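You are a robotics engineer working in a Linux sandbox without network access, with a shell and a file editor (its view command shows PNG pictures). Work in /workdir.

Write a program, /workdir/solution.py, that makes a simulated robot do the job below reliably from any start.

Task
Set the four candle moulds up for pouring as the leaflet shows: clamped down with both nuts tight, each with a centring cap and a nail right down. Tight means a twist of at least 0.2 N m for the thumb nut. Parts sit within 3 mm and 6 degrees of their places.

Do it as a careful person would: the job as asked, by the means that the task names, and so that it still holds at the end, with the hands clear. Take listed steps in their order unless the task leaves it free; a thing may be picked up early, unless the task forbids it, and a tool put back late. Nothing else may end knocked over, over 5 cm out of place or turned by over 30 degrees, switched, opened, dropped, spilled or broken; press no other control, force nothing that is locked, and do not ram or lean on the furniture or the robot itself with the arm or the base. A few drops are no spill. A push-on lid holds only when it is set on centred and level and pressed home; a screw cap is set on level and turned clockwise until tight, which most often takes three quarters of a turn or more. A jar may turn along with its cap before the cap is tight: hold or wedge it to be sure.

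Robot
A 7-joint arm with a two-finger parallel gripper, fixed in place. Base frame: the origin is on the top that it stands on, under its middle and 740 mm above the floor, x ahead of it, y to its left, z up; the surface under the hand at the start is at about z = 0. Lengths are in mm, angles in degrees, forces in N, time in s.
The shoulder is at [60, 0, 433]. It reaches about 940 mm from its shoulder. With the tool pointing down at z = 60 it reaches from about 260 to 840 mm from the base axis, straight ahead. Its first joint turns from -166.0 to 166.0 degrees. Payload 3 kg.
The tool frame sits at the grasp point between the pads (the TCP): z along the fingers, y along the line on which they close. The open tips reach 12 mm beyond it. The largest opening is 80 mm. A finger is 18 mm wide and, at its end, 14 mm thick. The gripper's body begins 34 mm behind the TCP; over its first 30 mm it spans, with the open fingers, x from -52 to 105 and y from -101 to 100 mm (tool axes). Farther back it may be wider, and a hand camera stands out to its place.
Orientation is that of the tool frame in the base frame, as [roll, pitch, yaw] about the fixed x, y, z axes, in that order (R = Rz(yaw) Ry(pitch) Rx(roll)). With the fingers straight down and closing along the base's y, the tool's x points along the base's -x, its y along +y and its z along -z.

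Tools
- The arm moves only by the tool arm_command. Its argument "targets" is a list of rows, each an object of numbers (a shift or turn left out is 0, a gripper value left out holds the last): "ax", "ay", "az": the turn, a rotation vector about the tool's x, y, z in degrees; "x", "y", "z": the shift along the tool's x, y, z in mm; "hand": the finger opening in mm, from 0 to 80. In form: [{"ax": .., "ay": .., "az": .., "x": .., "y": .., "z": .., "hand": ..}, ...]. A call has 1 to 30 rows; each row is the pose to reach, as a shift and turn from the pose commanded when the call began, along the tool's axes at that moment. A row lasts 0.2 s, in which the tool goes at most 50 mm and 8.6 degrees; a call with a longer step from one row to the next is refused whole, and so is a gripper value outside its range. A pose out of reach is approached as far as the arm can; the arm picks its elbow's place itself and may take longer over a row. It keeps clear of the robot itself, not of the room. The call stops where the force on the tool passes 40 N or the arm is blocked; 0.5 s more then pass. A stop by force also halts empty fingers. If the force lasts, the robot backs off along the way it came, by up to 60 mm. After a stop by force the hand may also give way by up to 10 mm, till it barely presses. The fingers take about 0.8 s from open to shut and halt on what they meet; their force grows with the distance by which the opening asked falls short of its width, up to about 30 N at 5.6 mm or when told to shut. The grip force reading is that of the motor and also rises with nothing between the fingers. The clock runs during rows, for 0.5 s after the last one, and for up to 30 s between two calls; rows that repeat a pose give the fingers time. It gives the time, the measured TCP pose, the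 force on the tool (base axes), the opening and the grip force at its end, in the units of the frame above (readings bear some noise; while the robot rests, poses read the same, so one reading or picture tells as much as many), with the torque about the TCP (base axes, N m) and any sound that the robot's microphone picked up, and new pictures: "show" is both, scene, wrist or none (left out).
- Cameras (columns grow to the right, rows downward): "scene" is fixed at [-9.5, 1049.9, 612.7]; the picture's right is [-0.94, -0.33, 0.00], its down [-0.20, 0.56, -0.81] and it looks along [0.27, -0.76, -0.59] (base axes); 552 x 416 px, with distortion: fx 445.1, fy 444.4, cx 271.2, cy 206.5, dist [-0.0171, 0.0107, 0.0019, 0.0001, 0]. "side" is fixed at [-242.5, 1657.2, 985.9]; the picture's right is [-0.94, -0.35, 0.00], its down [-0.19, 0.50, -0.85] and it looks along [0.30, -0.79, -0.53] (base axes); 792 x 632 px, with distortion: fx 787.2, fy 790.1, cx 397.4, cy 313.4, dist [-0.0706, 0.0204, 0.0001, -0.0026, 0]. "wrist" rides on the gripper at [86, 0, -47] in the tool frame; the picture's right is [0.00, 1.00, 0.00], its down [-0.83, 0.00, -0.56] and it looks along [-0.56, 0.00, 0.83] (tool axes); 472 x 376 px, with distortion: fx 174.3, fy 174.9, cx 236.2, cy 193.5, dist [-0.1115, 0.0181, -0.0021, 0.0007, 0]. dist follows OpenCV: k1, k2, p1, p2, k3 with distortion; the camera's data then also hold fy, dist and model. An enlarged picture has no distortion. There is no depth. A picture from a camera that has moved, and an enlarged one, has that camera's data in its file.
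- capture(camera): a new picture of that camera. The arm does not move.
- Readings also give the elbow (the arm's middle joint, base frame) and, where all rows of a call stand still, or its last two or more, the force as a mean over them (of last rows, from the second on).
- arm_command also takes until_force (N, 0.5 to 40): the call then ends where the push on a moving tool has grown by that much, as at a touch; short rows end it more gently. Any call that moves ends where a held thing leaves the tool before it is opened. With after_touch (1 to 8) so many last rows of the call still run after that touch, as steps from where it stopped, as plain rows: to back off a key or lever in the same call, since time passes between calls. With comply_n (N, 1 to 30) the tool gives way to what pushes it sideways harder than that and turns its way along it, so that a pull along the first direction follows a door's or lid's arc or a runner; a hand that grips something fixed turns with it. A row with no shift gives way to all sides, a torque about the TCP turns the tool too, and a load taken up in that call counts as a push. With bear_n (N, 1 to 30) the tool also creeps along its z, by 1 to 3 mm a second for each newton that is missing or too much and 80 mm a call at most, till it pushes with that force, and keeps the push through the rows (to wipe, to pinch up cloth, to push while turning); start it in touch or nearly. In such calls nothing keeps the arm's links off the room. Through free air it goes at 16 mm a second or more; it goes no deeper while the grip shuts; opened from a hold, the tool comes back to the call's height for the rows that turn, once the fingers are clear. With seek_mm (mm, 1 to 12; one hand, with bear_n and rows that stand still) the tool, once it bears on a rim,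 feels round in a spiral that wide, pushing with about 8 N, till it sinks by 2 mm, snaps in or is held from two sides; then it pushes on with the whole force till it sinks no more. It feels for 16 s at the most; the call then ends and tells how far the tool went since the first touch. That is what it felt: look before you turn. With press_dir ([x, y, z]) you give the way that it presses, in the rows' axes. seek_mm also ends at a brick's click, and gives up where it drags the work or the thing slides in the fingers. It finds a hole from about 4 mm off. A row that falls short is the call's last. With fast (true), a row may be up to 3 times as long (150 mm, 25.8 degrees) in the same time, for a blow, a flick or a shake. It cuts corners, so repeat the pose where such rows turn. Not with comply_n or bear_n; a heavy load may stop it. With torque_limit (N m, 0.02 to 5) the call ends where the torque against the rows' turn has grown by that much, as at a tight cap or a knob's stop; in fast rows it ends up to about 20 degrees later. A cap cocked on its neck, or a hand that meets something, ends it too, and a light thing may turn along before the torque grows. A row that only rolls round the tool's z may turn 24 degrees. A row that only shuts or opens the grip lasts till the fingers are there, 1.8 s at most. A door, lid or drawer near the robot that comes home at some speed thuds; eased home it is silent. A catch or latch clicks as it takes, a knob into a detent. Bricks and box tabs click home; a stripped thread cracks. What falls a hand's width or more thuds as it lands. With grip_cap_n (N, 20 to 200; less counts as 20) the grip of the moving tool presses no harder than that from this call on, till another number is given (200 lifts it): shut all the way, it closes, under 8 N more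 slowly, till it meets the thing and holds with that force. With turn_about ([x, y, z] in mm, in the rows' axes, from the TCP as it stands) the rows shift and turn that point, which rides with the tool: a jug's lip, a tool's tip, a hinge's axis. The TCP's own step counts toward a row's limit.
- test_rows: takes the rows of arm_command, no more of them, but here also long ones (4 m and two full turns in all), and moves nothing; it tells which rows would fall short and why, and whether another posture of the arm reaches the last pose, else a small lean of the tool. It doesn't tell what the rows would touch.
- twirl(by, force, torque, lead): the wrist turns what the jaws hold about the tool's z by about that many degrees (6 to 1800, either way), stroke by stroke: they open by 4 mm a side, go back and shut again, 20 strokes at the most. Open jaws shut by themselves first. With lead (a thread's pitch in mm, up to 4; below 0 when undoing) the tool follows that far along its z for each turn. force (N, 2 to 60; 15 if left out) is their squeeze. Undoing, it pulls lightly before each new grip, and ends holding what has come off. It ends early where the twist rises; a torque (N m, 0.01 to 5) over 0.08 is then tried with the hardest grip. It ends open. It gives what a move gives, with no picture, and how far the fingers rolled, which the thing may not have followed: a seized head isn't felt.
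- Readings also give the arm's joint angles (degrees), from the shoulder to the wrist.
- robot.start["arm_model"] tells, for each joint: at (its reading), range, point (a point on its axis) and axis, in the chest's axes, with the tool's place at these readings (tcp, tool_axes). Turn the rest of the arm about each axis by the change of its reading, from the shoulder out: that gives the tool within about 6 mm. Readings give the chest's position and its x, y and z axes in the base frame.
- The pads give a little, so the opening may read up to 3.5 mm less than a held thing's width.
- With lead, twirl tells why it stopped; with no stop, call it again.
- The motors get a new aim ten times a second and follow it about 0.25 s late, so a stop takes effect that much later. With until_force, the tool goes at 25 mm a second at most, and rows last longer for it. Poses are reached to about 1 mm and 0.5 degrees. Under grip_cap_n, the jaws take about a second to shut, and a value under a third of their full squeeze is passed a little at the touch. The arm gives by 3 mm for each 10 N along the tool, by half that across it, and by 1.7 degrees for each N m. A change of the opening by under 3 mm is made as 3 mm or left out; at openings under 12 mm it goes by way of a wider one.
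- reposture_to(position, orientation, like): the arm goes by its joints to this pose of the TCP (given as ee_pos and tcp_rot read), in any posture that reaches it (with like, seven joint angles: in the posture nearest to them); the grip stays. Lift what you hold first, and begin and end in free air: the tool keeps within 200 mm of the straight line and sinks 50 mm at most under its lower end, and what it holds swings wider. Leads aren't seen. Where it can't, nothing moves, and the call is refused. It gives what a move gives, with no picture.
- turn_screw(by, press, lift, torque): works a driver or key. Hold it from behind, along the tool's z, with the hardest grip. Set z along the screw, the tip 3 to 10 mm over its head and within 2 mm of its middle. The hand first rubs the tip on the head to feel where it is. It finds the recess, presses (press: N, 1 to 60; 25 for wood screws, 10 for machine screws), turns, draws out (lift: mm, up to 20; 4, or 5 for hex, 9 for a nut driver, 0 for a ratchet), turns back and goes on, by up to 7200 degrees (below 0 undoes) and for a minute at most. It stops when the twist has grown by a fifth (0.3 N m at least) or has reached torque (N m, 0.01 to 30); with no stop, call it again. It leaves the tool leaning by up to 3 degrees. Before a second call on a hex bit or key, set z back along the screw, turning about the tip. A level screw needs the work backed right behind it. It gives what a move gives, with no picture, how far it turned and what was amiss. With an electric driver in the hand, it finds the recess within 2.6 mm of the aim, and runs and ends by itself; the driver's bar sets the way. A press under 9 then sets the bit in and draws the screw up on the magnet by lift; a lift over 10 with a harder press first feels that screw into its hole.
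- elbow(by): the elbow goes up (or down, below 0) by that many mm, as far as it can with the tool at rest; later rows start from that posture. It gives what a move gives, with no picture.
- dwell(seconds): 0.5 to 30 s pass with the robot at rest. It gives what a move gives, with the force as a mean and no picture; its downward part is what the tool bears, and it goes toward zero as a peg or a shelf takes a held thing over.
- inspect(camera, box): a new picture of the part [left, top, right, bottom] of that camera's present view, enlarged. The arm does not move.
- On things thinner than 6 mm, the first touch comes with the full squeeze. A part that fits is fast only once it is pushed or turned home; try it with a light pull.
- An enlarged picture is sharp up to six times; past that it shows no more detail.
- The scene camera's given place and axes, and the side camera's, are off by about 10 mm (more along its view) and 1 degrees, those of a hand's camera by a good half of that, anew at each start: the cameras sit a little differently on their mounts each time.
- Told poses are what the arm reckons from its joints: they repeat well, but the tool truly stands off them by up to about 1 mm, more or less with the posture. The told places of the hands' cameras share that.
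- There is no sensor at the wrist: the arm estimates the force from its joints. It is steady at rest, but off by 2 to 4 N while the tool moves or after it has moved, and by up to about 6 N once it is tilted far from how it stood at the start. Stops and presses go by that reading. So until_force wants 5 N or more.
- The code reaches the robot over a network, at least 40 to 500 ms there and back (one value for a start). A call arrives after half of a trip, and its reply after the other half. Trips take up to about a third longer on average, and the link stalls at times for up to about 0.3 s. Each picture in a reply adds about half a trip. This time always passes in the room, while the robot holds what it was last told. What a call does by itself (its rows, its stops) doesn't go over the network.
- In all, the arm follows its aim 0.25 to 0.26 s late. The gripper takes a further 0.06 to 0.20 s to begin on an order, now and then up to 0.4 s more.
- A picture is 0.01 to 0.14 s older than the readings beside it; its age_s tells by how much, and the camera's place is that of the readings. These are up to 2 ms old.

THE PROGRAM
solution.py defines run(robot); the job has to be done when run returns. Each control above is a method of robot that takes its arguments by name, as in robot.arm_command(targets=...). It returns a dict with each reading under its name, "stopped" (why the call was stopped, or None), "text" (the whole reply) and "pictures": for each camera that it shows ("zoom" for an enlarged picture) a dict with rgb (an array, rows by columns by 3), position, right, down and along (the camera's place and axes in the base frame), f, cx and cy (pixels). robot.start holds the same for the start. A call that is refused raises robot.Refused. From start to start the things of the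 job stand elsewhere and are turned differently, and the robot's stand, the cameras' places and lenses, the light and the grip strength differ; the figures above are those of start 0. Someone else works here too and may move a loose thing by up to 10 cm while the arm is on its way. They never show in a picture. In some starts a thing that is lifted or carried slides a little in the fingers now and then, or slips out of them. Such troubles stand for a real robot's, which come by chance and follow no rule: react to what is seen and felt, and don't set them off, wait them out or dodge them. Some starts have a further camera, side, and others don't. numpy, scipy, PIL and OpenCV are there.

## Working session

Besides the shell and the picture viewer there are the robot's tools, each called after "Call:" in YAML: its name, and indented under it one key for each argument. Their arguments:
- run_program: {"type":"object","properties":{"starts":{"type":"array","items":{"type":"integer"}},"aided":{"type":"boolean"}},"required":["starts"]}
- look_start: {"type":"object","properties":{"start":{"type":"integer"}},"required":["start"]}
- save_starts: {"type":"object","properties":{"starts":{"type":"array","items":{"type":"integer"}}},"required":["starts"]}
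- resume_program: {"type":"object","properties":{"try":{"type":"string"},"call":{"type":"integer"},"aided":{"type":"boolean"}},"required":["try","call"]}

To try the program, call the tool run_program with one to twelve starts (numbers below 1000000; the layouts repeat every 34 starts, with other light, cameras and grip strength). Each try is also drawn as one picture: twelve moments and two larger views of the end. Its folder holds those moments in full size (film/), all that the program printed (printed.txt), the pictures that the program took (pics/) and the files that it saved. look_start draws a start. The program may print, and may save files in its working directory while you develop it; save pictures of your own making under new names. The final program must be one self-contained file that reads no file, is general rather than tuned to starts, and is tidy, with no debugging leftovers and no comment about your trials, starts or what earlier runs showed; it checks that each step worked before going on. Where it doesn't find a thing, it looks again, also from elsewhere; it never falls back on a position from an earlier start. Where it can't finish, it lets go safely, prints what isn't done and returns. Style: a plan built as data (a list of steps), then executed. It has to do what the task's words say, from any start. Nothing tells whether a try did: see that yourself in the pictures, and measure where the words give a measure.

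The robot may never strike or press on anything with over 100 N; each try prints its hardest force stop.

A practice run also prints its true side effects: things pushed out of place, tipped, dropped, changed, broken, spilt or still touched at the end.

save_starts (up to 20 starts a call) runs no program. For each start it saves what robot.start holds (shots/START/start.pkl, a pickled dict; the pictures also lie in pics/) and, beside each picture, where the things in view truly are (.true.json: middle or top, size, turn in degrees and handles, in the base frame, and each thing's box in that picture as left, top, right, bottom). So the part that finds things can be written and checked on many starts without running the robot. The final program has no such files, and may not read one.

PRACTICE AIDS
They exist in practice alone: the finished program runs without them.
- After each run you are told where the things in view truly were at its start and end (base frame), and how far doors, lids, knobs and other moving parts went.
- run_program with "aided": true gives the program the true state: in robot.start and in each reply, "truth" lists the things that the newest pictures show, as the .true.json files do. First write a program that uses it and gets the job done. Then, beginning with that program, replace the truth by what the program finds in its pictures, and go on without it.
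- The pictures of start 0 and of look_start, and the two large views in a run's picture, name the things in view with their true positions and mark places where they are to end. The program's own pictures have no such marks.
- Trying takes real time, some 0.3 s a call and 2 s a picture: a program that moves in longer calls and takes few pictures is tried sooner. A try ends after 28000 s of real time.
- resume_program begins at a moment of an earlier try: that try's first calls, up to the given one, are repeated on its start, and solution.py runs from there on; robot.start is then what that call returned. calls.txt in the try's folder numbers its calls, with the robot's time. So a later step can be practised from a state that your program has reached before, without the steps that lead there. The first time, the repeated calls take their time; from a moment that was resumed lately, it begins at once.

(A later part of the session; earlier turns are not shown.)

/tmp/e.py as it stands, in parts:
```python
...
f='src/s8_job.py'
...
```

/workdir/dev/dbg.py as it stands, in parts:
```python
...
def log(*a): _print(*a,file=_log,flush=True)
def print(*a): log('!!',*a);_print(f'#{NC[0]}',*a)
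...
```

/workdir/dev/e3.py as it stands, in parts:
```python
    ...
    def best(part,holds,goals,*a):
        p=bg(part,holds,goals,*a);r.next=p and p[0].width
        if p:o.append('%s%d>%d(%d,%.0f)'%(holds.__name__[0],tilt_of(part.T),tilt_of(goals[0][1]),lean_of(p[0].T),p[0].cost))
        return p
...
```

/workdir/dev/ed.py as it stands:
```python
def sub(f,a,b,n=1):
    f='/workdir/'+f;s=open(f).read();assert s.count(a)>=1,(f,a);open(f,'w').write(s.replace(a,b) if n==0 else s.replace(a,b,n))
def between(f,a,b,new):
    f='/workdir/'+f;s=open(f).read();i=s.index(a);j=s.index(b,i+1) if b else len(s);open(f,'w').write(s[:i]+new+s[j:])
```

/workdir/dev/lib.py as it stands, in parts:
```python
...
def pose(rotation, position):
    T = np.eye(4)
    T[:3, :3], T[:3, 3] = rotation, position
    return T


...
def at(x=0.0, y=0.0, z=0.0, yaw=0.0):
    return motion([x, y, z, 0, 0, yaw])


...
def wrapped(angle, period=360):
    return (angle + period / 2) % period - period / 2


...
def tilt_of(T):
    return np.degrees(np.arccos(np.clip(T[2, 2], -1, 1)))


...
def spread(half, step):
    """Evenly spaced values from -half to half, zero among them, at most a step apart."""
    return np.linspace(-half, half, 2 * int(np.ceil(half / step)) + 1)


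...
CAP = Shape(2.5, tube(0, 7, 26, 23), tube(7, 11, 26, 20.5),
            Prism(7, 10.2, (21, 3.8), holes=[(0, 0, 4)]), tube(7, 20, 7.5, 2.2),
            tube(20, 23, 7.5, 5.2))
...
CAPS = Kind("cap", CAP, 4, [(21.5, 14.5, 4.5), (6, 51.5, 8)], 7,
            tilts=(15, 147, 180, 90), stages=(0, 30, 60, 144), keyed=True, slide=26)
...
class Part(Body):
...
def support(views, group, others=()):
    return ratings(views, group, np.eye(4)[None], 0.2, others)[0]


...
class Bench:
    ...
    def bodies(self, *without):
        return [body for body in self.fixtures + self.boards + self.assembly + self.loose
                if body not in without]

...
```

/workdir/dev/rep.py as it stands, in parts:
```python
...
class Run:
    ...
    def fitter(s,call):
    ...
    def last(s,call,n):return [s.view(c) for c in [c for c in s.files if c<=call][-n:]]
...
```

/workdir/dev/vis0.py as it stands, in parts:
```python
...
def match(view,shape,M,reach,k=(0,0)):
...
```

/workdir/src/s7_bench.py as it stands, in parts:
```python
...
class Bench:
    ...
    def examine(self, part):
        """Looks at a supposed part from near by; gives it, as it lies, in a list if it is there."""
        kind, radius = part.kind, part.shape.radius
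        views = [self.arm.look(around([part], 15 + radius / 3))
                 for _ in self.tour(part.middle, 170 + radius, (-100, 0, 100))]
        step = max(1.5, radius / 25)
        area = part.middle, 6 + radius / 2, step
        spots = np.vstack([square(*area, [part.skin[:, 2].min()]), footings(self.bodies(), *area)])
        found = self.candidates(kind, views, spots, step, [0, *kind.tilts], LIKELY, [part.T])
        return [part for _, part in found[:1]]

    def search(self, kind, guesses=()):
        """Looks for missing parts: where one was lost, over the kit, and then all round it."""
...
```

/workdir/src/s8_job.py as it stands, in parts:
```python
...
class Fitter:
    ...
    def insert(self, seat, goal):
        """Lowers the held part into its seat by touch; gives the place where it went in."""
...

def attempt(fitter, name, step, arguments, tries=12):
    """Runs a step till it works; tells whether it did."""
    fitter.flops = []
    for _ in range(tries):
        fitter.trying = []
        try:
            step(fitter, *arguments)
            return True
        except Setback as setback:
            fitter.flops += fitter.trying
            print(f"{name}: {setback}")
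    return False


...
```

```bash
cd /workdir; for s in 162 171 175 179; do echo "--- $s"; grep -v "^#" runs/027_start$s/log.txt | awk '/== flip/{p=1} p' | grep "^==\|FLIP\|let_go\|grasp\|^!!" | sed -E 's/  +/ /g' | cut -c1-125; done
```

```text
--- 162
== flip #108 ['297484', '142404'] cpu 217
 grasp squar cap [ 227. -204. 21.] tilt 0 888 36s ('lean 34', [-1.5, -0.8, 27.5, -180.0, 35.0, -150.0], 14.5, 0.0, '6.6')
!! flip: the cap has left the fingers
== fit cap 1 #117 ['297484', '143952'] cpu 256
 grasp squar cap [ 275. -188. 20.] tilt 0 2 18s ('lean 15', [-0.0, -0.8, 26.4, -180.0, 15.0, -90.0], 14.5, 0.0, '2.2')
 let_go #150 0.83 [-0.5 -0.3 -0.4 -0.3 -0.1 -0.2] [362.1 78.2 70.8 -0.2 0.1 47.1]
== flip #150 ['297484', '160088'] cpu 301
 grasp squar cap [213. -80. 21.] tilt 0 888 15s None
 grasp squar cap [ 158. -140. 21.] tilt 0 888 10s None
 grasp squar cap [269. -20. 21.] tilt 0 888 22s None
== fit cap 2 #150 ['297484', '160236'] cpu 352
 grasp squar cap [269. -20. 21.] tilt 0 2 16s ('lean 44', [-1.1, -1.9, 27.1, 180.0, -45.0, 60.0], 14.5, 0.0, '5.3')
 let_go #168 0.87 [ 0.2 -0.3 -0.8 0.1 -0.2 0.4] [416.9 28. 70.4 -0. -0.2 47.8]
== flip #168 ['297484', '160236'] cpu 370
 grasp squar cap [213. -80. 21.] tilt 0 888 16s None
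 grasp squar cap [ 158. -140. 21.] tilt 0 888 10s None
== fit cap 3 #168 ['297484', '160236'] cpu 398
 grasp squar cap [213. -80. 21.] tilt 0 2 11s ('lean 45', [0.5, -2.0, 27.1, -180.0, -45.0, 105.0], 14.5, 0.0, '4.9')
 let_go #184 0.87 [ 0.1 0.2 -1. -0.2 0.2 0.3] [412.8 132.4 70.2 0.1 0.3 47.5]
!! The moulds are ready for pouring.
--- 171
== flip #119 ['299036', '208320'] cpu 231
 grasp squar cap [ 230. -195. 20.] tilt 0 1080 37s ('lean 35', [-1.2, -1.2, 27.5, -180.0, 35.0, -135.0], 14.5, 0.0, '6.9')
 FLIP
 let_go #134 0.55 [ 4.6 -3.7 -4.1 -1.7 -0.1 -1.1] [456.3 310.1 25.9 -98. 44.6 -6.8]
== fit cap 1 #134 ['299036', '209948'] cpu 273
 grasp squar cap [457. 325. 26.] tilt 90 2 13s ('lean 55', [-1.7, -0.0, 28.0, 180.0, 35.0, -178.8], 14.5, 0.0, '6.2')
 let_go #170 0.83 [ 0.2 0. -0.4 -0.1 -0. -1.5] [384.4 87.2 70.8 -0.1 0.1 45.1]
== flip #170 ['299036', '209948'] cpu 355
 grasp squar cap [232. -70. 21.] tilt 0 1080 21s ('lean 35', [19.6, -17.2, 27.5, 180.0, 35.0, 45.0], 14.5, 26.0, '16.7')
 FLIP
 let_go #189 0.09 [0.6 2.1 7.4 0.1 0.2 5.3] [447.7 317. 37.4 98.5 -44.9 149.3]
== fit cap 2 #189 ['299036', '210184'] cpu 383
 grasp squar cap [468. 344. 11.] tilt 179 2 3s None
 grasp squar cap [468. 344. 11.] tilt 179 48 3s None
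 grasp squar cap [468. 344. 11.] tilt 179 1152 3s None
 grasp squar cap [468. 344. 11.] tilt 179 1152 4s None
 grasp squar cap [468. 344. 11.] tilt 179 1080 6s ('lean 24', [-1.2, 0.4, 3.3, 0.0, 25.0, -19.2], 51.5, 0.0, '2.6')
 let_go #224 0.83 [-0.8 -0.7 -4.6 -1.3 -1.4 -0.2] [ 509.4 372.6 22.7 171.5 33.8 -107.3]
 grasp squar cap [510. 379. 13.] tilt 145 2 3s None
 grasp squar cap [510. 379. 13.] tilt 145 48 3s None
 grasp squar cap [510. 379. 13.] tilt 145 1152 7s None
 grasp squar cap [510. 379. 13.] tilt 145 1152 12s ('lean 55', [-2.9, 0.6, -1.5, 12.5, 90.0, 0.0], 51.5, 0.0, '6.3')
 let_go #241 0.09 [ 3.2 -2.1 -0.5 1.3 0.8 -0.3] [ 280.5 -232.4 33.8 24.3 55.2 118. ]
!! fit cap 2: the cap isn't seen where it was let go
 grasp squar cap [ 279. -247. 20.] tilt 0 2 6s ('lean 0', [0.0, -0.0, 24.5, -180.0, 0.0, 105.0], 14.5, 0.0, '0.9')
 let_go #275 0.87 [-0.3 0.1 -0.4 -0.2 -0.1 -0.8] [ 437.6 36.3 70.8 0.2 -0. -134.2]
== flip #275 ['299036', '211108'] cpu 526
 grasp squar cap [ 169. -122. 21.] tilt 0 1080 7s None
 grasp squar cap [295. -17. 20.] tilt 0 1080 29s None
== fit cap 3 #275 ['299036', '211108'] cpu 565
 grasp squar cap [295. -17. 20.] tilt 0 2 15s ('lean 25', [1.2, 0.3, 27.2, -180.0, -25.0, -165.0], 14.5, 0.0, '3.3')
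 let_go #292 0.90 [ 0.5 0.4 -0.5 -0.2 0.3 0.2] [434.8 141.7 70.7 0.1 0.3 47. ]
!! The moulds are ready for pouring.
--- 175
== flip #153 ['293884', '205192'] cpu 265
 grasp squar cap [ 235. -211. 20.] tilt 0 1080 46s ('lean 55', [-0.0, -2.5, 26.7, 180.0, -55.0, 90.0], 14.5, 0.0, '6.9')
 FLIP
 let_go #168 0.69 [-3.6 1.2 -3. -3.8 -0.7 -0.1] [ 286.4 -219.9 34.9 -90.2 0.7 179.9]
== fit cap 1 #168 ['293884', '206864'] cpu 317
 grasp squar cap [ 286. -231. 35.] tilt 90 2 18s ('lean 29', [-0.7, -2.6, 26.8, 180.0, -65.0, 74.3], 14.5, 0.0, '5.4')
 let_go #186 0.85 [-0.2 0.3 -0.8 0.1 -0.2 -0.4] [ 371.5 75.2 70.4 0.1 0.2 -134.7]
== flip #186 ['293884', '206864'] cpu 336
 grasp squar cap [226. -85. 20.] tilt 0 1080 17s None
 grasp squar cap [ 168. -143. 20.] tilt 0 1080 10s None
 grasp squar cap [284. -27. 20.] tilt 0 1080 24s None
== fit cap 2 #186 ['293884', '207100'] cpu 392
 grasp squar cap [284. -27. 20.] tilt 0 2 16s ('lean 34', [-0.9, -1.5, 27.5, 180.0, -35.0, 60.0], 14.5, 0.0, '4.1')
 let_go #204 0.89 [ 0.1 0.1 -0.3 0.2 -0. -0.2] [424.3 23.3 70.9 0.1 -0.1 45.5]
== flip #204 ['293884', '207100'] cpu 409
 grasp squar cap [226. -85. 20.] tilt 0 1080 19s None
 grasp squar cap [ 168. -143. 20.] tilt 0 1080 11s None
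== fit cap 3 #204 ['293884', '207100'] cpu 442
 grasp squar cap [226. -85. 20.] tilt 0 2 10s ('lean 34', [1.2, -1.2, 27.5, 180.0, -35.0, 135.0], 14.5, 0.0, '4.2')
 let_go #220 0.82 [ 0.1 -0.4 -0.7 -0. 0.2 0.1] [423.4 127.7 70.5 0.1 0.2 45.5]
!! The moulds are ready for pouring.
--- 179
== flip #188 ['296308', '172936'] cpu 294
 grasp squar cap [ 311. -125. 20.] tilt 0 1080 57s ('lean 55', [1.7, -1.7, 26.7, 180.0, -55.0, 135.0], 14.5, 0.0, '7.2')
== fit cap 1 #197 ['296308', '174612'] cpu 355
 let_go #209 0.83 [ 0.1 -0.3 -0.4 0.1 0.3 0.1] [222.7 173.8 70.8 0.3 -0.1 90. ]
== flip #209 ['296308', '174612'] cpu 357
 grasp squar cap [221. -37. 20.] tilt 0 1080 16s None
 grasp squar cap [ 216. -119. 20.] tilt 0 1080 15s ('lean 35', [-0.9, -1.5, 27.5, 180.0, 35.0, -120.0], 14.5, 0.0, '8.7')
 FLIP
 let_go #223 0.43 [ 2.6 -3.9 -0.5 0. 0. 0.1] [ 97.3 427.1 29.5 -96.9 29.8 26.6]
== fit cap 2 #223 ['296308', '174644'] cpu 393
 grasp squar cap [ 83. 435. 26.] tilt 90 2 13s ('lean 37', [-2.4, -0.6, 27.2, -180.0, 55.0, -164.7], 14.5, 0.0, '6.3')
 let_go #258 0.79 [ 0.3 -0.2 -0.2 -0. -0. 0. ] [297.7 174.1 71. -0. 0. 90.1]
== flip #258 ['296308', '174648'] cpu 471
 grasp squar cap [221. -37. 20.] tilt 0 1080 14s None
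 grasp squar cap [225. 45. 20.] tilt 0 1080 11s None
== fit cap 3 #258 ['296308', '174648'] cpu 499
 grasp squar cap [225. 45. 20.] tilt 0 2 8s ('lean 44', [-1.1, -1.8, 27.1, -180.0, -45.0, 60.0], 14.5, 0.0, '6.5')
 let_go #276 0.87 [ 0.8 0.4 -0.4 0.1 0.1 -0.7] [223.5 248.2 70.8 0.1 -0.1 89.4]
!! The moulds are ready for pouring.
```

```bash
cd /workdir && cat src/s4_vision.py
```

```text
# ------------------------------------------------------------------------------------------ vision

DIRECTIONS = 16
GRAIN = 0.19  # Maps of distances count in steps of this many pixels, so that each takes one byte.


class Camera:
    """A lens, with the errors of its mount and of the joints that carry it."""

    def __init__(self, picture):
        self.matrix = np.array([[picture["f"], 0, picture["cx"] - 0.5],
                                [0, picture.get("fy", picture["f"]), picture["cy"] - 0.5],
                                [0, 0, 1]])
        self.distortion = np.array(picture.get("dist", np.zeros(5)), float)
        self.size = np.array(picture["rgb"].shape[1::-1])
        self.reset()

    def reset(self):
        self.error, self.joint_errors = np.eye(4), (0,) * 7

    def box_round(self, points):
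        """The part of the picture that holds these points, given in the camera's frame."""
        slopes = points[:, :2] / np.maximum(points[:, 2:], 1)
        slopes *= np.minimum(1, 2 / np.maximum(norm(slopes, axis=1, keepdims=True), 1e-9))
        pixels = cv2.projectPoints(np.c_[slopes, np.ones(len(slopes))], np.zeros(3), np.zeros(3),
                                   self.matrix, self.distortion)[0][:, 0]
        low, high = np.clip([pixels.min(0), pixels.max(0)], 0, self.size)
        size = np.maximum(high - low, self.size / 6)
        low = np.clip((low + high - size) / 2, 0, self.size - size)
        return [int(v) for v in np.r_[low, low + size]]


def told_pose(picture):
    axes = np.array([picture["right"], picture["down"], picture["along"]]).T
    return pose(Rotation.from_matrix(axes).as_matrix(), picture["position"])


def visible_edges(group, eye, screens=(), most=None):
    """The points and directions of the group's edges that nothing hides from the eye."""
    points, tangents = [], []
    for body in group:
        p, t = body.shape.edges(apply(inv(body.T), eye))
        points.append(apply(body.T, p))
        tangents.append(t @ body.T[:3, :3].T)
    points, tangents = np.vstack(points), np.vstack(tangents)
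    keep = np.arange(0, len(points), max(1, len(points) // most) if most else 1)
    for body in [*group, *screens]:
        local = inv(body.T)
        keep = keep[~body.shape.hides(apply(local, points[keep]), apply(local, eye))]
    return points[keep], tangents[keep]


def peaks(rated, places, apart, most):
    """The indices of the best rated places, no two of them nearer than apart."""
    rated, found = np.array(rated, float), []
    while len(found) < most and np.isfinite(rated).any():
        found.append(rated.argmax())
        rated[norm(places - places[found[-1]], axis=1) < apart] = -np.inf
    return found


def distances_to(masks):
    maps = (cv2.distanceTransform(np.uint8(mask == 0), cv2.DIST_L2, 3) for mask in masks)
    return np.array([np.uint8(np.minimum(layer, 255 * GRAIN) / GRAIN + 0.5) for layer in maps])


class View:
    """A picture without distortion, with the bodies (the hand) that stood in front of the lens."""

    def __init__(self, picture, camera, joints, screens):
        lens = Camera(picture)
        self.rgb = np.ascontiguousarray(picture["rgb"], np.uint8)
        if lens.distortion.any():
            self.rgb = cv2.undistort(self.rgb, lens.matrix, lens.distortion)
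        self.matrix, self.size, self.screens = lens.matrix, lens.size, screens
        self.told, self.camera, self.joints = told_pose(picture), camera, tuple(joints)
        self.smooth = cv2.GaussianBlur(self.rgb.astype(np.float32), (0, 0), 0.8)

    @property
    def T(self):
        return deviation(self.joints, self.camera.joint_errors) @ self.told @ self.camera.error

    @property
    def eye(self):
        return self.T[:3, 3]

    @cached_property
    def edge_distance(self):
        """For each direction and pixel, how far the nearest edge of that direction is."""
        tones = 32 * np.sqrt(self.smooth + 30)
        gx, gy = (cv2.Scharr(tones, cv2.CV_32F, *order) for order in ((1, 0), (0, 1)))
        xx, xy, yy = (gx * gx).mean(2), (gx * gy).mean(2), (gy * gy).mean(2)
        across, strength = np.arctan2(2 * xy, xx - yy) / 2, np.sqrt(xx + yy)
        least = max(50, 4 * np.percentile(strength, 25))
        edges = cv2.Canny((strength * np.cos(across)).astype(np.int16),
                          (strength * np.sin(across)).astype(np.int16), least, 1.6 * least,
                          L2gradient=True) > 0
        sector = (across / np.pi + 0.5) * DIRECTIONS
        return distances_to(edges & (abs(wrapped(sector - k, DIRECTIONS)) < 1.4)
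                            for k in range(DIRECTIONS))

    def without(self, bodies):
        """This view less the edges that these bodies account for."""
        points, tangents = self.edges_of(bodies)
        ends = points[:, None] + tangents[:, None] * [[-3], [3]]
        strokes = np.int32(np.rint(self.project(ends)[0]))
        sectors, masks = self.sectors(points, tangents), np.uint8(self.edge_distance == 0)
        for k, mask in enumerate(masks):
            alike = abs(wrapped(sectors - k, DIRECTIONS)) < 3
            cv2.polylines(mask, list(strokes[alike]), False, 0, 4)
        view = copy(self)
        view.edge_distance = distances_to(masks)
        return view

    def project(self, points):
        """Pixels of these points, and the pixels per mm there."""
        T = self.T
        q = (points - T[:3, 3]) @ (T[:3, :3] @ self.matrix.T)
        depth = np.maximum(q[..., 2], 1e-3)
        return q[..., :2] / depth[..., None], self.matrix[0, 0] / depth

    def shows(self, pixels, margin=3):
        return ((pixels >= margin) & (pixels < self.size - 1 - margin)).all(-1)

    def slopes(self, points, tangents):
        return unit(self.project(points + 0.1 * tangents)[0] - self.project(points)[0])

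    def edges_of(self, group, others=(), most=None):
        """The points and directions of the group's edges that can be seen in this view."""
        points, tangents = visible_edges(group, self.eye, [*self.screens, *others], most)
        shown = self.shows(self.project(points)[0])
        return points[shown], tangents[shown]

    def sectors(self, points, tangents):
        dx, dy = np.moveaxis(self.slopes(points, tangents), -1, 0)
        return np.rint(np.arctan2(dy, dx) / np.pi * DIRECTIONS).astype(int) % DIRECTIONS

    def agreement(self, points, tangents, slack):
        """For each point, from 0 to 1, whether an edge of its direction lies within slack mm."""
        pixels, scale = self.project(points)
        column, row = np.moveaxis(np.rint(np.clip(pixels, 0, self.size - 1)).astype(int), -1, 0)
        gap = GRAIN * self.edge_distance[self.sectors(points, tangents), row, column]
        return np.maximum(1 - (gap / (1.8 + slack * scale)) ** 2, 0) * self.shows(pixels)

    def rewards(self, slack):
        """For each direction and pixel, how much nearer than by chance an edge lies."""
        table = np.float32(np.maximum(1 - (GRAIN * np.arange(256) / slack) ** 2, 0))
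        maps = np.array([table[layer] for layer in self.edge_distance])
        for layer in maps:
            layer -= 0.7 * cv2.blur(layer, (int(10 * slack),) * 2)
        maps[:, [0, -1]] = maps[:, :, [0, -1]] = 0
        return maps

    def scan(self, group, rests, spots, step, rated):
        """Raises rated, for each rest and spot, to how well the group's edges fit there."""
        pixels, scale = self.project(spots)
        shown = self.shows(pixels)
        if not shown.any():
            return
        maps = self.rewards(1.5 + 0.7 * step * np.median(scale[shown]))
        to_pixels = self.T[:3, :3] @ self.matrix.T
        tiles = (spots - spots[shown].min(0)) // (40 * step)
        for tile in np.unique(tiles[shown], axis=0):
            here = np.flatnonzero(shown & (tiles == tile).all(1))
            middle = spots[here].mean(0)
            shifts = np.float32((spots[here] - middle) @ to_pixels).T[:, None]
            for k, rest in enumerate(rests):
                bodies = [body.moved(at(*middle) @ rest) for body in group]
                points, tangents = visible_edges(bodies, self.eye, most=140)
                u, v, depth = np.float32((points - self.eye) @ to_pixels).T[..., None] + shifts
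                column, row = (np.int32(np.clip(a / np.maximum(depth, 1) + 0.5, 0, int(n) - 1))
                               for a, n in zip((u, v), self.size))
                fits = maps[self.sectors(points, tangents)[:, None], row, column].mean(0)
                rated[k, here] = np.maximum(rated[k, here], fits)

    def snap(self, points, tangents, reach):
        """The picture's edges within reach mm of these: the points, pixels, normals and scales."""
        pixels, scale = self.project(points)
        normals = self.slopes(points, tangents)[:, ::-1] * [1, -1]
        reach = np.minimum(1.5 + reach * scale, 30)
        steps = spread(np.ceil(reach.max()) + 1, 0.5)
        lines = (pixels[:, None] + normals[:, None] * steps[:, None]).astype(np.float32)
        profile = cv2.remap(self.smooth, lines, None, cv2.INTER_CUBIC,
                            borderMode=cv2.BORDER_REPLICATE)
        slope, steps = norm(profile[:, 2:] - profile[:, :-2], axis=2), steps[2:-2]
        a, b, c = slope[:, :-2], slope[:, 1:-1], slope[:, 2:]
        nearness = np.maximum(1 - (steps / (1.2 * reach[:, None])) ** 2, 0)
        merit = ((b >= a) & (b > c) & (b > 4)) * np.sqrt(b) * nearness
        best = np.arange(len(points)), merit.argmax(1)
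        a, b, c, found = a[best], b[best], c[best], merit[best] > 0
        offset = steps[best[1]] + 0.25 * (a - c) / np.minimum(a - 2 * b + c, -1e-6)
        pixels = pixels + normals * offset[:, None]
        return points[found], pixels[found], normals[found], scale[found]


def ratings(views, group, changes, slack, others=(), most=None):
    """For each of these changes of the group's pose, the share of its edges that are seen there."""
    total, count = np.zeros(len(changes)), 0
    turns = changes[:, :3, :3].transpose(0, 2, 1)
    for view in views:
        points, tangents = view.edges_of(group, others, most)
        count += len(points)
        for first in range(0, len(changes), 200) if len(points) else ():
            batch = slice(first, first + 200)
            moved = points @ turns[batch] + changes[batch, None, :3, 3]
            total[batch] += view.agreement(moved, tangents @ turns[batch], slack).sum(1)
    return total / (count + 6)


def support(views, group, others=()):
    return ratings(views, group, np.eye(4)[None], 0.2, others)[0]


def refine(views, group, frame, play, reach, others=()):
    """The change of the group's pose that lays its edges on the pictures'.

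    play tells how far it is likely to be off along and about the frame's axes; 0 holds it fixed.
    """
    play, x = np.asarray(play, float), np.zeros(6)
    reaches = np.geomspace(max(reach, 0.3), 0.3, 4 + int(reach))
    for reach in [*reaches, 0.25]:
        change = frame @ motion(x * play) @ inv(frame)
        origin, axes = (change @ frame)[:3, 3], frame[:3, :3]
        rows, misses = [np.zeros((0, 6))], [np.zeros(0)]
        for view in views:
            points, tangents = view.edges_of([body.moved(change) for body in group], others)
            if len(points):
                points, pixels, normals, scale = view.snap(points, tangents, reach)
                normals = normals / (0.4 + 0.35 * reach * scale[:, None])
                here = view.project(points)[0]
                shifts = [*axes.T, *(np.radians(np.cross(a, points - origin)) for a in axes.T)]
                rows.append(np.transpose([((view.project(points + 0.01 * s)[0] - here)
                                           * normals).sum(1) for s in shifts]) * 100 * play)
                misses.append(((pixels - here) * normals).sum(1))
        rows, misses, step = np.vstack(rows), np.concatenate(misses), np.zeros(6)
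        trust = 30 / max(len(misses), 30)
        for _ in range(6):
            weighted = rows.T * trust / (1 + (misses - rows @ step) ** 2)
            step = np.linalg.solve(weighted @ rows + np.eye(6), weighted @ misses - x)
        x += step
    return frame @ motion(x * play) @ inv(frame)


def locate(views, group, frame, spans, play, others=(), step=1.5, tries=3):
    """The best change within spans (along and about the frame's axes), and its support."""
    size = max(norm(body.middle - frame[:3, 3]) + 0.7 * body.shape.radius for body in group)
    steps = [step] * 3 + [np.degrees(step / size)] * 3
    offsets = grid(*[spread(span, s) for span, s in zip(spans, steps)])
    changes = frame @ motion(offsets) @ inv(frame)
    rated = ratings(views, group, changes, 0.7 * step, others, most=250)
    results = []
    for start in changes[peaks(rated, offsets / steps, 1.9, tries)]:
        moved = [body.moved(start) for body in group]
        change = refine(views, moved, start @ frame, play, step, others) @ start
        results.append((change, support(views, [body.moved(change) for body in group], others)))
    return max(results, key=lambda result: result[1])


def best_fits(rated, rests, spots, step, most):
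    """The ratings and poses that stand out in a scan."""
    best, rated = rated.argmax(0), rated.max(0)
    places = np.c_[spots / step, 4 * np.array(rests)[best, :3, 2]]
    return [(rated[k], at(*spots[k]) @ rests[best[k]])
            for k in peaks(rated, places, 4, most) if rated[k] > 0]


def sightings(views, group, rests, spots, step, others=(), most=8, rise=0):
    """The likeliest poses of the group in these rests near these spots, best supported first.

    rise tells how far above or below the spots it may be.
    """
    found, total = [], np.zeros((len(rests), len(spots)), np.float16)
    for eye, tiles in groupby(views if rests else (), lambda view: tuple(view.eye.round())):
        scan = np.zeros_like(total)
        for view in tiles:
            view.scan(group, rests, spots, step, scan)
        found += [(*fit, eye) for fit in best_fits(scan, rests, spots, step, most)]
        total += scan
    if len({eye for *_, eye in found}) > 1:
        found += [(1 + rating, T, found[-1][2])
                  for rating, T in best_fits(total, rests, spots, step, most // 2)]
        most += most // 2
    if not found:
        return []
    rated, poses, eyes = map(np.array, zip(*found))
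    middles = np.array([apply(T, group[0].shape.middle) for T in poses])
    turn = min(np.degrees(step / group[0].shape.radius), 8)
    results = []
    for k in peaks(rated, np.c_[middles / step, 4 * poses[:, :3, 2]], 3, most):
        slides = motion(np.outer(spread(rise, step), np.r_[unit(eyes[k] - middles[k]), 0, 0, 0]))
        shares = ratings(views, [body.moved(poses[k]) for body in group], slides, step, most=100)
        slide = slides[shares.argmax()]
        T = slide @ poses[k]
        tip = turn * (1 < tilt_of(T) < 179)
        spans = [step, step, step * (tip > 0), 0, 0, turn]
        play = [step, step, 1 + (rise + tip) / 2, tip, tip, turn]
        change, share = locate(views, [body.moved(T) for body in group], slide @ at(*middles[k]),
                               spans, play, others, step / 2, tries=1)
        results.append((share, change @ T))
    return sorted(results, key=lambda result: -result[0])


def calibrate(camera, plate, sights, others):
    """Fits the camera's errors and the plate's place together.

    sights are views of the plate from all sides, each with the pose at which it shows the plate.
    """
    rounds = [(1.5, "soft_l1"), *((reach, "cauchy") for reach in (3, 2, 1.5, 1, 0.6, 0.4, 0.3))]
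    for reach, loss in rounds:
        start, matches = plate.T, []
        for view, T in sights:
            points, tangents = view.edges_of([Body(plate.shape, T)], others)
            if len(points):
                points, pixels, normals, scale = view.snap(points, tangents, reach)
                weights = normals / (0.3 + 0.3 * reach * scale[:, None])
                matches.append((view, apply(inv(T), points), pixels, weights))

        def misses(x):
            camera.error, camera.joint_errors = motion(x[:6]), (*x[6:12], 0)
            plate.T = start @ at(x[12], x[13], 0, x[14])
            return np.concatenate(
                [((view.project(apply(plate.T, points))[0] - pixels) * weights).sum(1)
                 for view, points, pixels, weights in matches]
                + [x[:12] / np.repeat([30, 3, 0.5, 0.5], 3)] * 100)

        guess = np.r_[motion_of(camera.error), camera.joint_errors[:6], 0, 0, 0]
        misses(least_squares(misses, guess, loss=loss, max_nfev=12).x)
        sights = [(view, plate.T) for view, _ in sights]
```

```bash
cd /workdir/dev && export OMP_NUM_THREADS=1 OPENBLAS_NUM_THREADS=1 && ls ../my/keep; mv ../my/keep/162 ../my/keep/162_025; cat > e4.py <<'E'
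from rep import *
for name in sys.argv[1:]:
    try:R=Run(name)
    except Exception as e:print(name,e);continue
    step='';o=[]
    for l in open(R.dir+'/log.txt'):
        if l.startswith('=='):step=l
        m=re.match(r'   (let_go|sight) #(\d+) (\S+) \[.*\] \[(.*)\]',l)
        if m and ('cap' in step or 'flip' in step) and float(m[3])>.6:
            c=int(m[2]);f=R.fitter(c);v=R.last(c,1);x=np.array(m[4].split(),float)
            T=pose(Rotation.from_euler('xyz',x[3:],degrees=True).as_matrix(),x[:3]);p=Part(CAPS,T)
            oth=[b for b in f.bench.bodies() if b.shape is not CAP or norm(b.middle-p.middle)>30]
            A=np.arange(-90,90,3);t=time.time()
            s=np.array([support(v,[Part(CAPS,T@at(yaw=a))],oth) for a in A]);k=s.argmax();far=abs(wrapped(A-A[k],180))>14
            o.append(f"{m[1][0]}{c}/{tilt_of(T):.0f}: {A[k]} ({s[k]:.2f} +{s[k]-s[30]:.2f} +{s[k]-s[far].max():.2f})")
    print(name,'; '.join(o),'%.1fs'%(time.time()-t))
E
timeout 550 python3 e4.py 027_start171 027_start179 027_start175 027_start162
```

```text
144
152
156
157
162
027_start171 s124/0: 0 (0.88 +0.00 +0.05); s156/90: -6 (0.84 +0.02 +0.00); l170/0: -30 (0.88 +0.05 +0.04); s176/0: 0 (0.80 +0.00 +0.04); s212/180: 0 (0.87 +0.00 +0.09); l224/145: 0 (0.83 +0.00 +0.11); s229/146: 0 (0.83 +0.00 +0.11); s262/0: 0 (0.87 +0.00 +0.08); l275/0: 0 (0.87 +0.00 +0.05); s279/0: 0 (0.84 +0.00 +0.05); l292/0: 0 (0.89 +0.00 +0.04) 0.2s
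027_start179 s193/0: 0 (0.85 +0.00 +0.09); l209/0: 0 (0.83 +0.00 +0.11); s213/0: 0 (0.86 +0.00 +0.07); s244/90: 81 (0.80 +0.02 +0.00); l258/0: -69 (0.85 +0.06 +0.00); s263/0: 0 (0.85 +0.00 +0.10); l276/0: 0 (0.86 +0.00 +0.10) 0.2s
027_start175 s158/0: 0 (0.83 +0.00 +0.08); l168/90: 9 (0.74 +0.05 +0.05); s172/90: 0 (0.79 +0.00 +0.07); l186/0: 0 (0.84 +0.00 +0.09); s191/0: 0 (0.82 +0.00 +0.06); l204/0: 0 (0.88 +0.00 +0.08); s207/0: 0 (0.79 +0.00 +0.07); l220/0: 0 (0.82 +0.00 +0.05) 0.2s
027_start162 s112/0: 0 (0.76 +0.00 +0.04); s137/0: 0 (0.80 +0.00 +0.06); l150/0: 0 (0.84 +0.00 +0.07); s154/0: 0 (0.84 +0.00 +0.09); l168/0: 0 (0.87 +0.00 +0.08); s171/0: 0 (0.79 +0.00 +0.06); l184/0: 0 (0.86 +0.00 +0.08) 0.2s
```

```bash
cd /workdir/dev && export OMP_NUM_THREADS=1 OPENBLAS_NUM_THREADS=1 && grep -h "cand cap #[0-9]* 3" ../runs/027_start171/log.txt ../runs/027_start179/log.txt; cat > e5.py <<'E'
from rep import *
for name in sys.argv[1:]:
    R=Run(name);L=open(R.dir+'/log.txt').read().split('\n')
    for i,l in enumerate(L):
        m=re.match(r'   cand cap #(\d+) 3 ',l)
        if m:
            c=int(m[1]);f=R.fitter(c);v=R.last(c,3)
            m=[m for m in(re.match(r'   (sight) #(\d+) (\S+) \[.*\] \[(.*)\]',x) for x in L[i:]) if m][0];x=np.array(m[4].split(),float)
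            T=pose(Rotation.from_euler('xyz',x[3:],degrees=True).as_matrix(),x[:3]);p=Part(CAPS,T)
            oth=[b for b in f.bench.bodies() if b.shape is not CAP or norm(b.middle-p.middle)>30]
            A=np.arange(-90,90,3);t=time.time()
            s=np.array([support(v,[Part(CAPS,T@at(yaw=a))],oth) for a in A]);k=s.argmax();far=abs(wrapped(A-A[k],180))>14
            print(f"{name} {c}/{tilt_of(T):.0f}: {A[k]} ({s[k]:.2f} +{s[k]-s[30]:.2f} +{s[k]-s[far].max():.2f})",time.time()-t)
E
timeout 550 python3 e5.py 027_start171 027_start179 027_start162
```

```text
   cand cap #152 3 5 12s 0.77 [457 325  26] 90;
   cand cap #208 3 5 12s 0.87 [468 344  11] 179;
   cand cap #259 3 5 10s 0.81 [ 279 -247   20] 0;
   cand cap #241 3 5 10s 0.75 [ 83 435  26] 90;
027_start171 152/90: -30 (0.72 +0.03 +0.02) 0.5882523059844971
027_start171 208/180: 0 (0.83 +0.00 +0.09) 0.6259026527404785
027_start171 259/0: 0 (0.79 +0.00 +0.09) 0.6084401607513428
027_start179 241/90: -78 (0.74 +0.04 +0.00) 0.57912278175354
027_start162 134/0: 0 (0.67 +0.00 +0.09) 0.6092004776000977
```

```bash
cd /workdir && export OMP_NUM_THREADS=1 OPENBLAS_NUM_THREADS=1 && python3 - <<'E'
import sys;sys.path.insert(0,'dev')
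from ed import *
sub('src/s7_bench.py','''        return [part for _, part in found[:1]]
''','''        spins = [at(yaw=yaw) for yaw in spread(90 * (kind is CAPS), 3)]
        return [max((Part(kind, best.T @ spin) for spin in spins),
                    key=lambda spun: support(views, [spun], self.bodies())) for _, best in found[:1]]
''')
sub('src/s8_job.py','tries=12','tries=15')
E
python3 dev/build.py dev/dbg.py; awk 'length>100{print FILENAME": "FNR}' src/*.py; (timeout 570 sh -c 'python3 dev/e3.py nut 180 5 1; python3 dev/e3.py nut 90 8 3' > my/o1.txt 2>&1 & timeout 570 sh -c 'python3 dev/e3.py mould 180 3 2; python3 dev/e3.py mould 90 6 4; python3 dev/e3.py nail 89 8 4' > my/o2.txt 2>&1; wait); cat my/o1.txt; echo; cat my/o2.txt
```

```text
src/s7_bench.py: 272
16 [-74. -98.] [163. 347.] s179>106(45,7) s89>0(44,5) 13s
17 [-218.  -33.] [247. 389.] r180>180(30,9) s179>106(44,7) s89>0(35,6) 31s
12 [-215.  -68.] [163. 464.] s179>106(45,8) s89>0(44,5) 13s
6 [-167.  -50.] [192. 413.] s180>106(45,7) s89>0(44,5) 16s
15 [-148.   41.] [261. 418.] FAIL no nut was found that the hand can take 6s
27 [-307.  -21.] [199. 565.] s89>0(45,5) 5s
2 [-43. -90.] [161. 316.] FAIL no nut was found that the hand can take 5s
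22 [-188.  -77.] [211. 457.] s89>106(45,6) s89>0(35,6) 14s
23 [-201.  -57.] [195. 460.] r89>89(0,5) s89>0(44,5) 17s
16 [  30. -106.] [145. 244.] FAIL no nut was found that the hand can take 9s
25 [-168.  -66.] [150. 358.] s89>106(0,4) s89>0(35,6) 15s
16 [-186. -117.] [156. 460.] s89>106(0,4) s89>0(35,6) 14s
4 [-168.    6.] [227. 519.] s89>0(45,6) 2s

28 [297. 157.] [ 285. -314.] s179>89(60,8) s89>0(44,6) 18s
8 [274. 162.] [415.  36.] s180>89(60,8) s89>0(24,7) 24s
23 [147. 123.] [362. 105.] s180>89(60,8) s89>0(44,6) 27s
24 [ 68. 173.] [415. 164.] s89>0(46,8) 6s
32 [ 43. 116.] [ 175. -356.] s89>0(44,7) 4s
2 [207. 153.] [366.  35.] s89>0(45,7) 8s
16 [235. 110.] [338.  18.] s89>0(44,6) 8s
17 [175.  99.] [323. -18.] s89>0(28,16) 6s
16 [232. 115.] [343.  20.] s89>0(46,7) 7s
24 [-138.  -96.] [185. 415.] s89>0(23,9) 4s
32 [-209.  -10.] [ 434. -244.] s89>89(10,5) s88>0(33,7) 12s
1 [-174.  -58.] [512. 256.] r89>89(0,5) s88>0(33,7) 13s
25 [-219.  139.] [345. 440.] s89>0(23,9) 4s
31 [228. -33.] [281. 428.] s89>0(23,7) 5s
4 [-164.   86.] [307. 525.] s89>0(34,7) 4s
2 [-170.   37.] [305. 424.] r89>89(15,3) 5s
23 [-140.  -26.] [224. 398.] FAIL no nail was found that the hand can take 3s
```

```bash
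cd /workdir && export OMP_NUM_THREADS=1 OPENBLAS_NUM_THREADS=1 && python3 - <<'E'
import sys;sys.path.insert(0,'dev')
from ed import *
between('src/s7_bench.py','        spins = [at(yaw=yaw)','    def search(','''        spins = [Part(kind, best.T @ at(yaw=yaw))
                 for _, best in found[:1] for yaw in spread(90 * (kind is CAPS), 3)]
        return heapq.nlargest(1, spins, lambda spun: support(views, [spun], self.bodies()))

''')
E
python3 dev/build.py dev/dbg.py; awk 'length>100{print FILENAME": "FNR}' src/*.py; rm -rf my/keep/144 my/keep/156 my/keep/157; df -h /workdir | tail -1
```

```text
/dev/vda        252G  4.9G   77G   6% /
```

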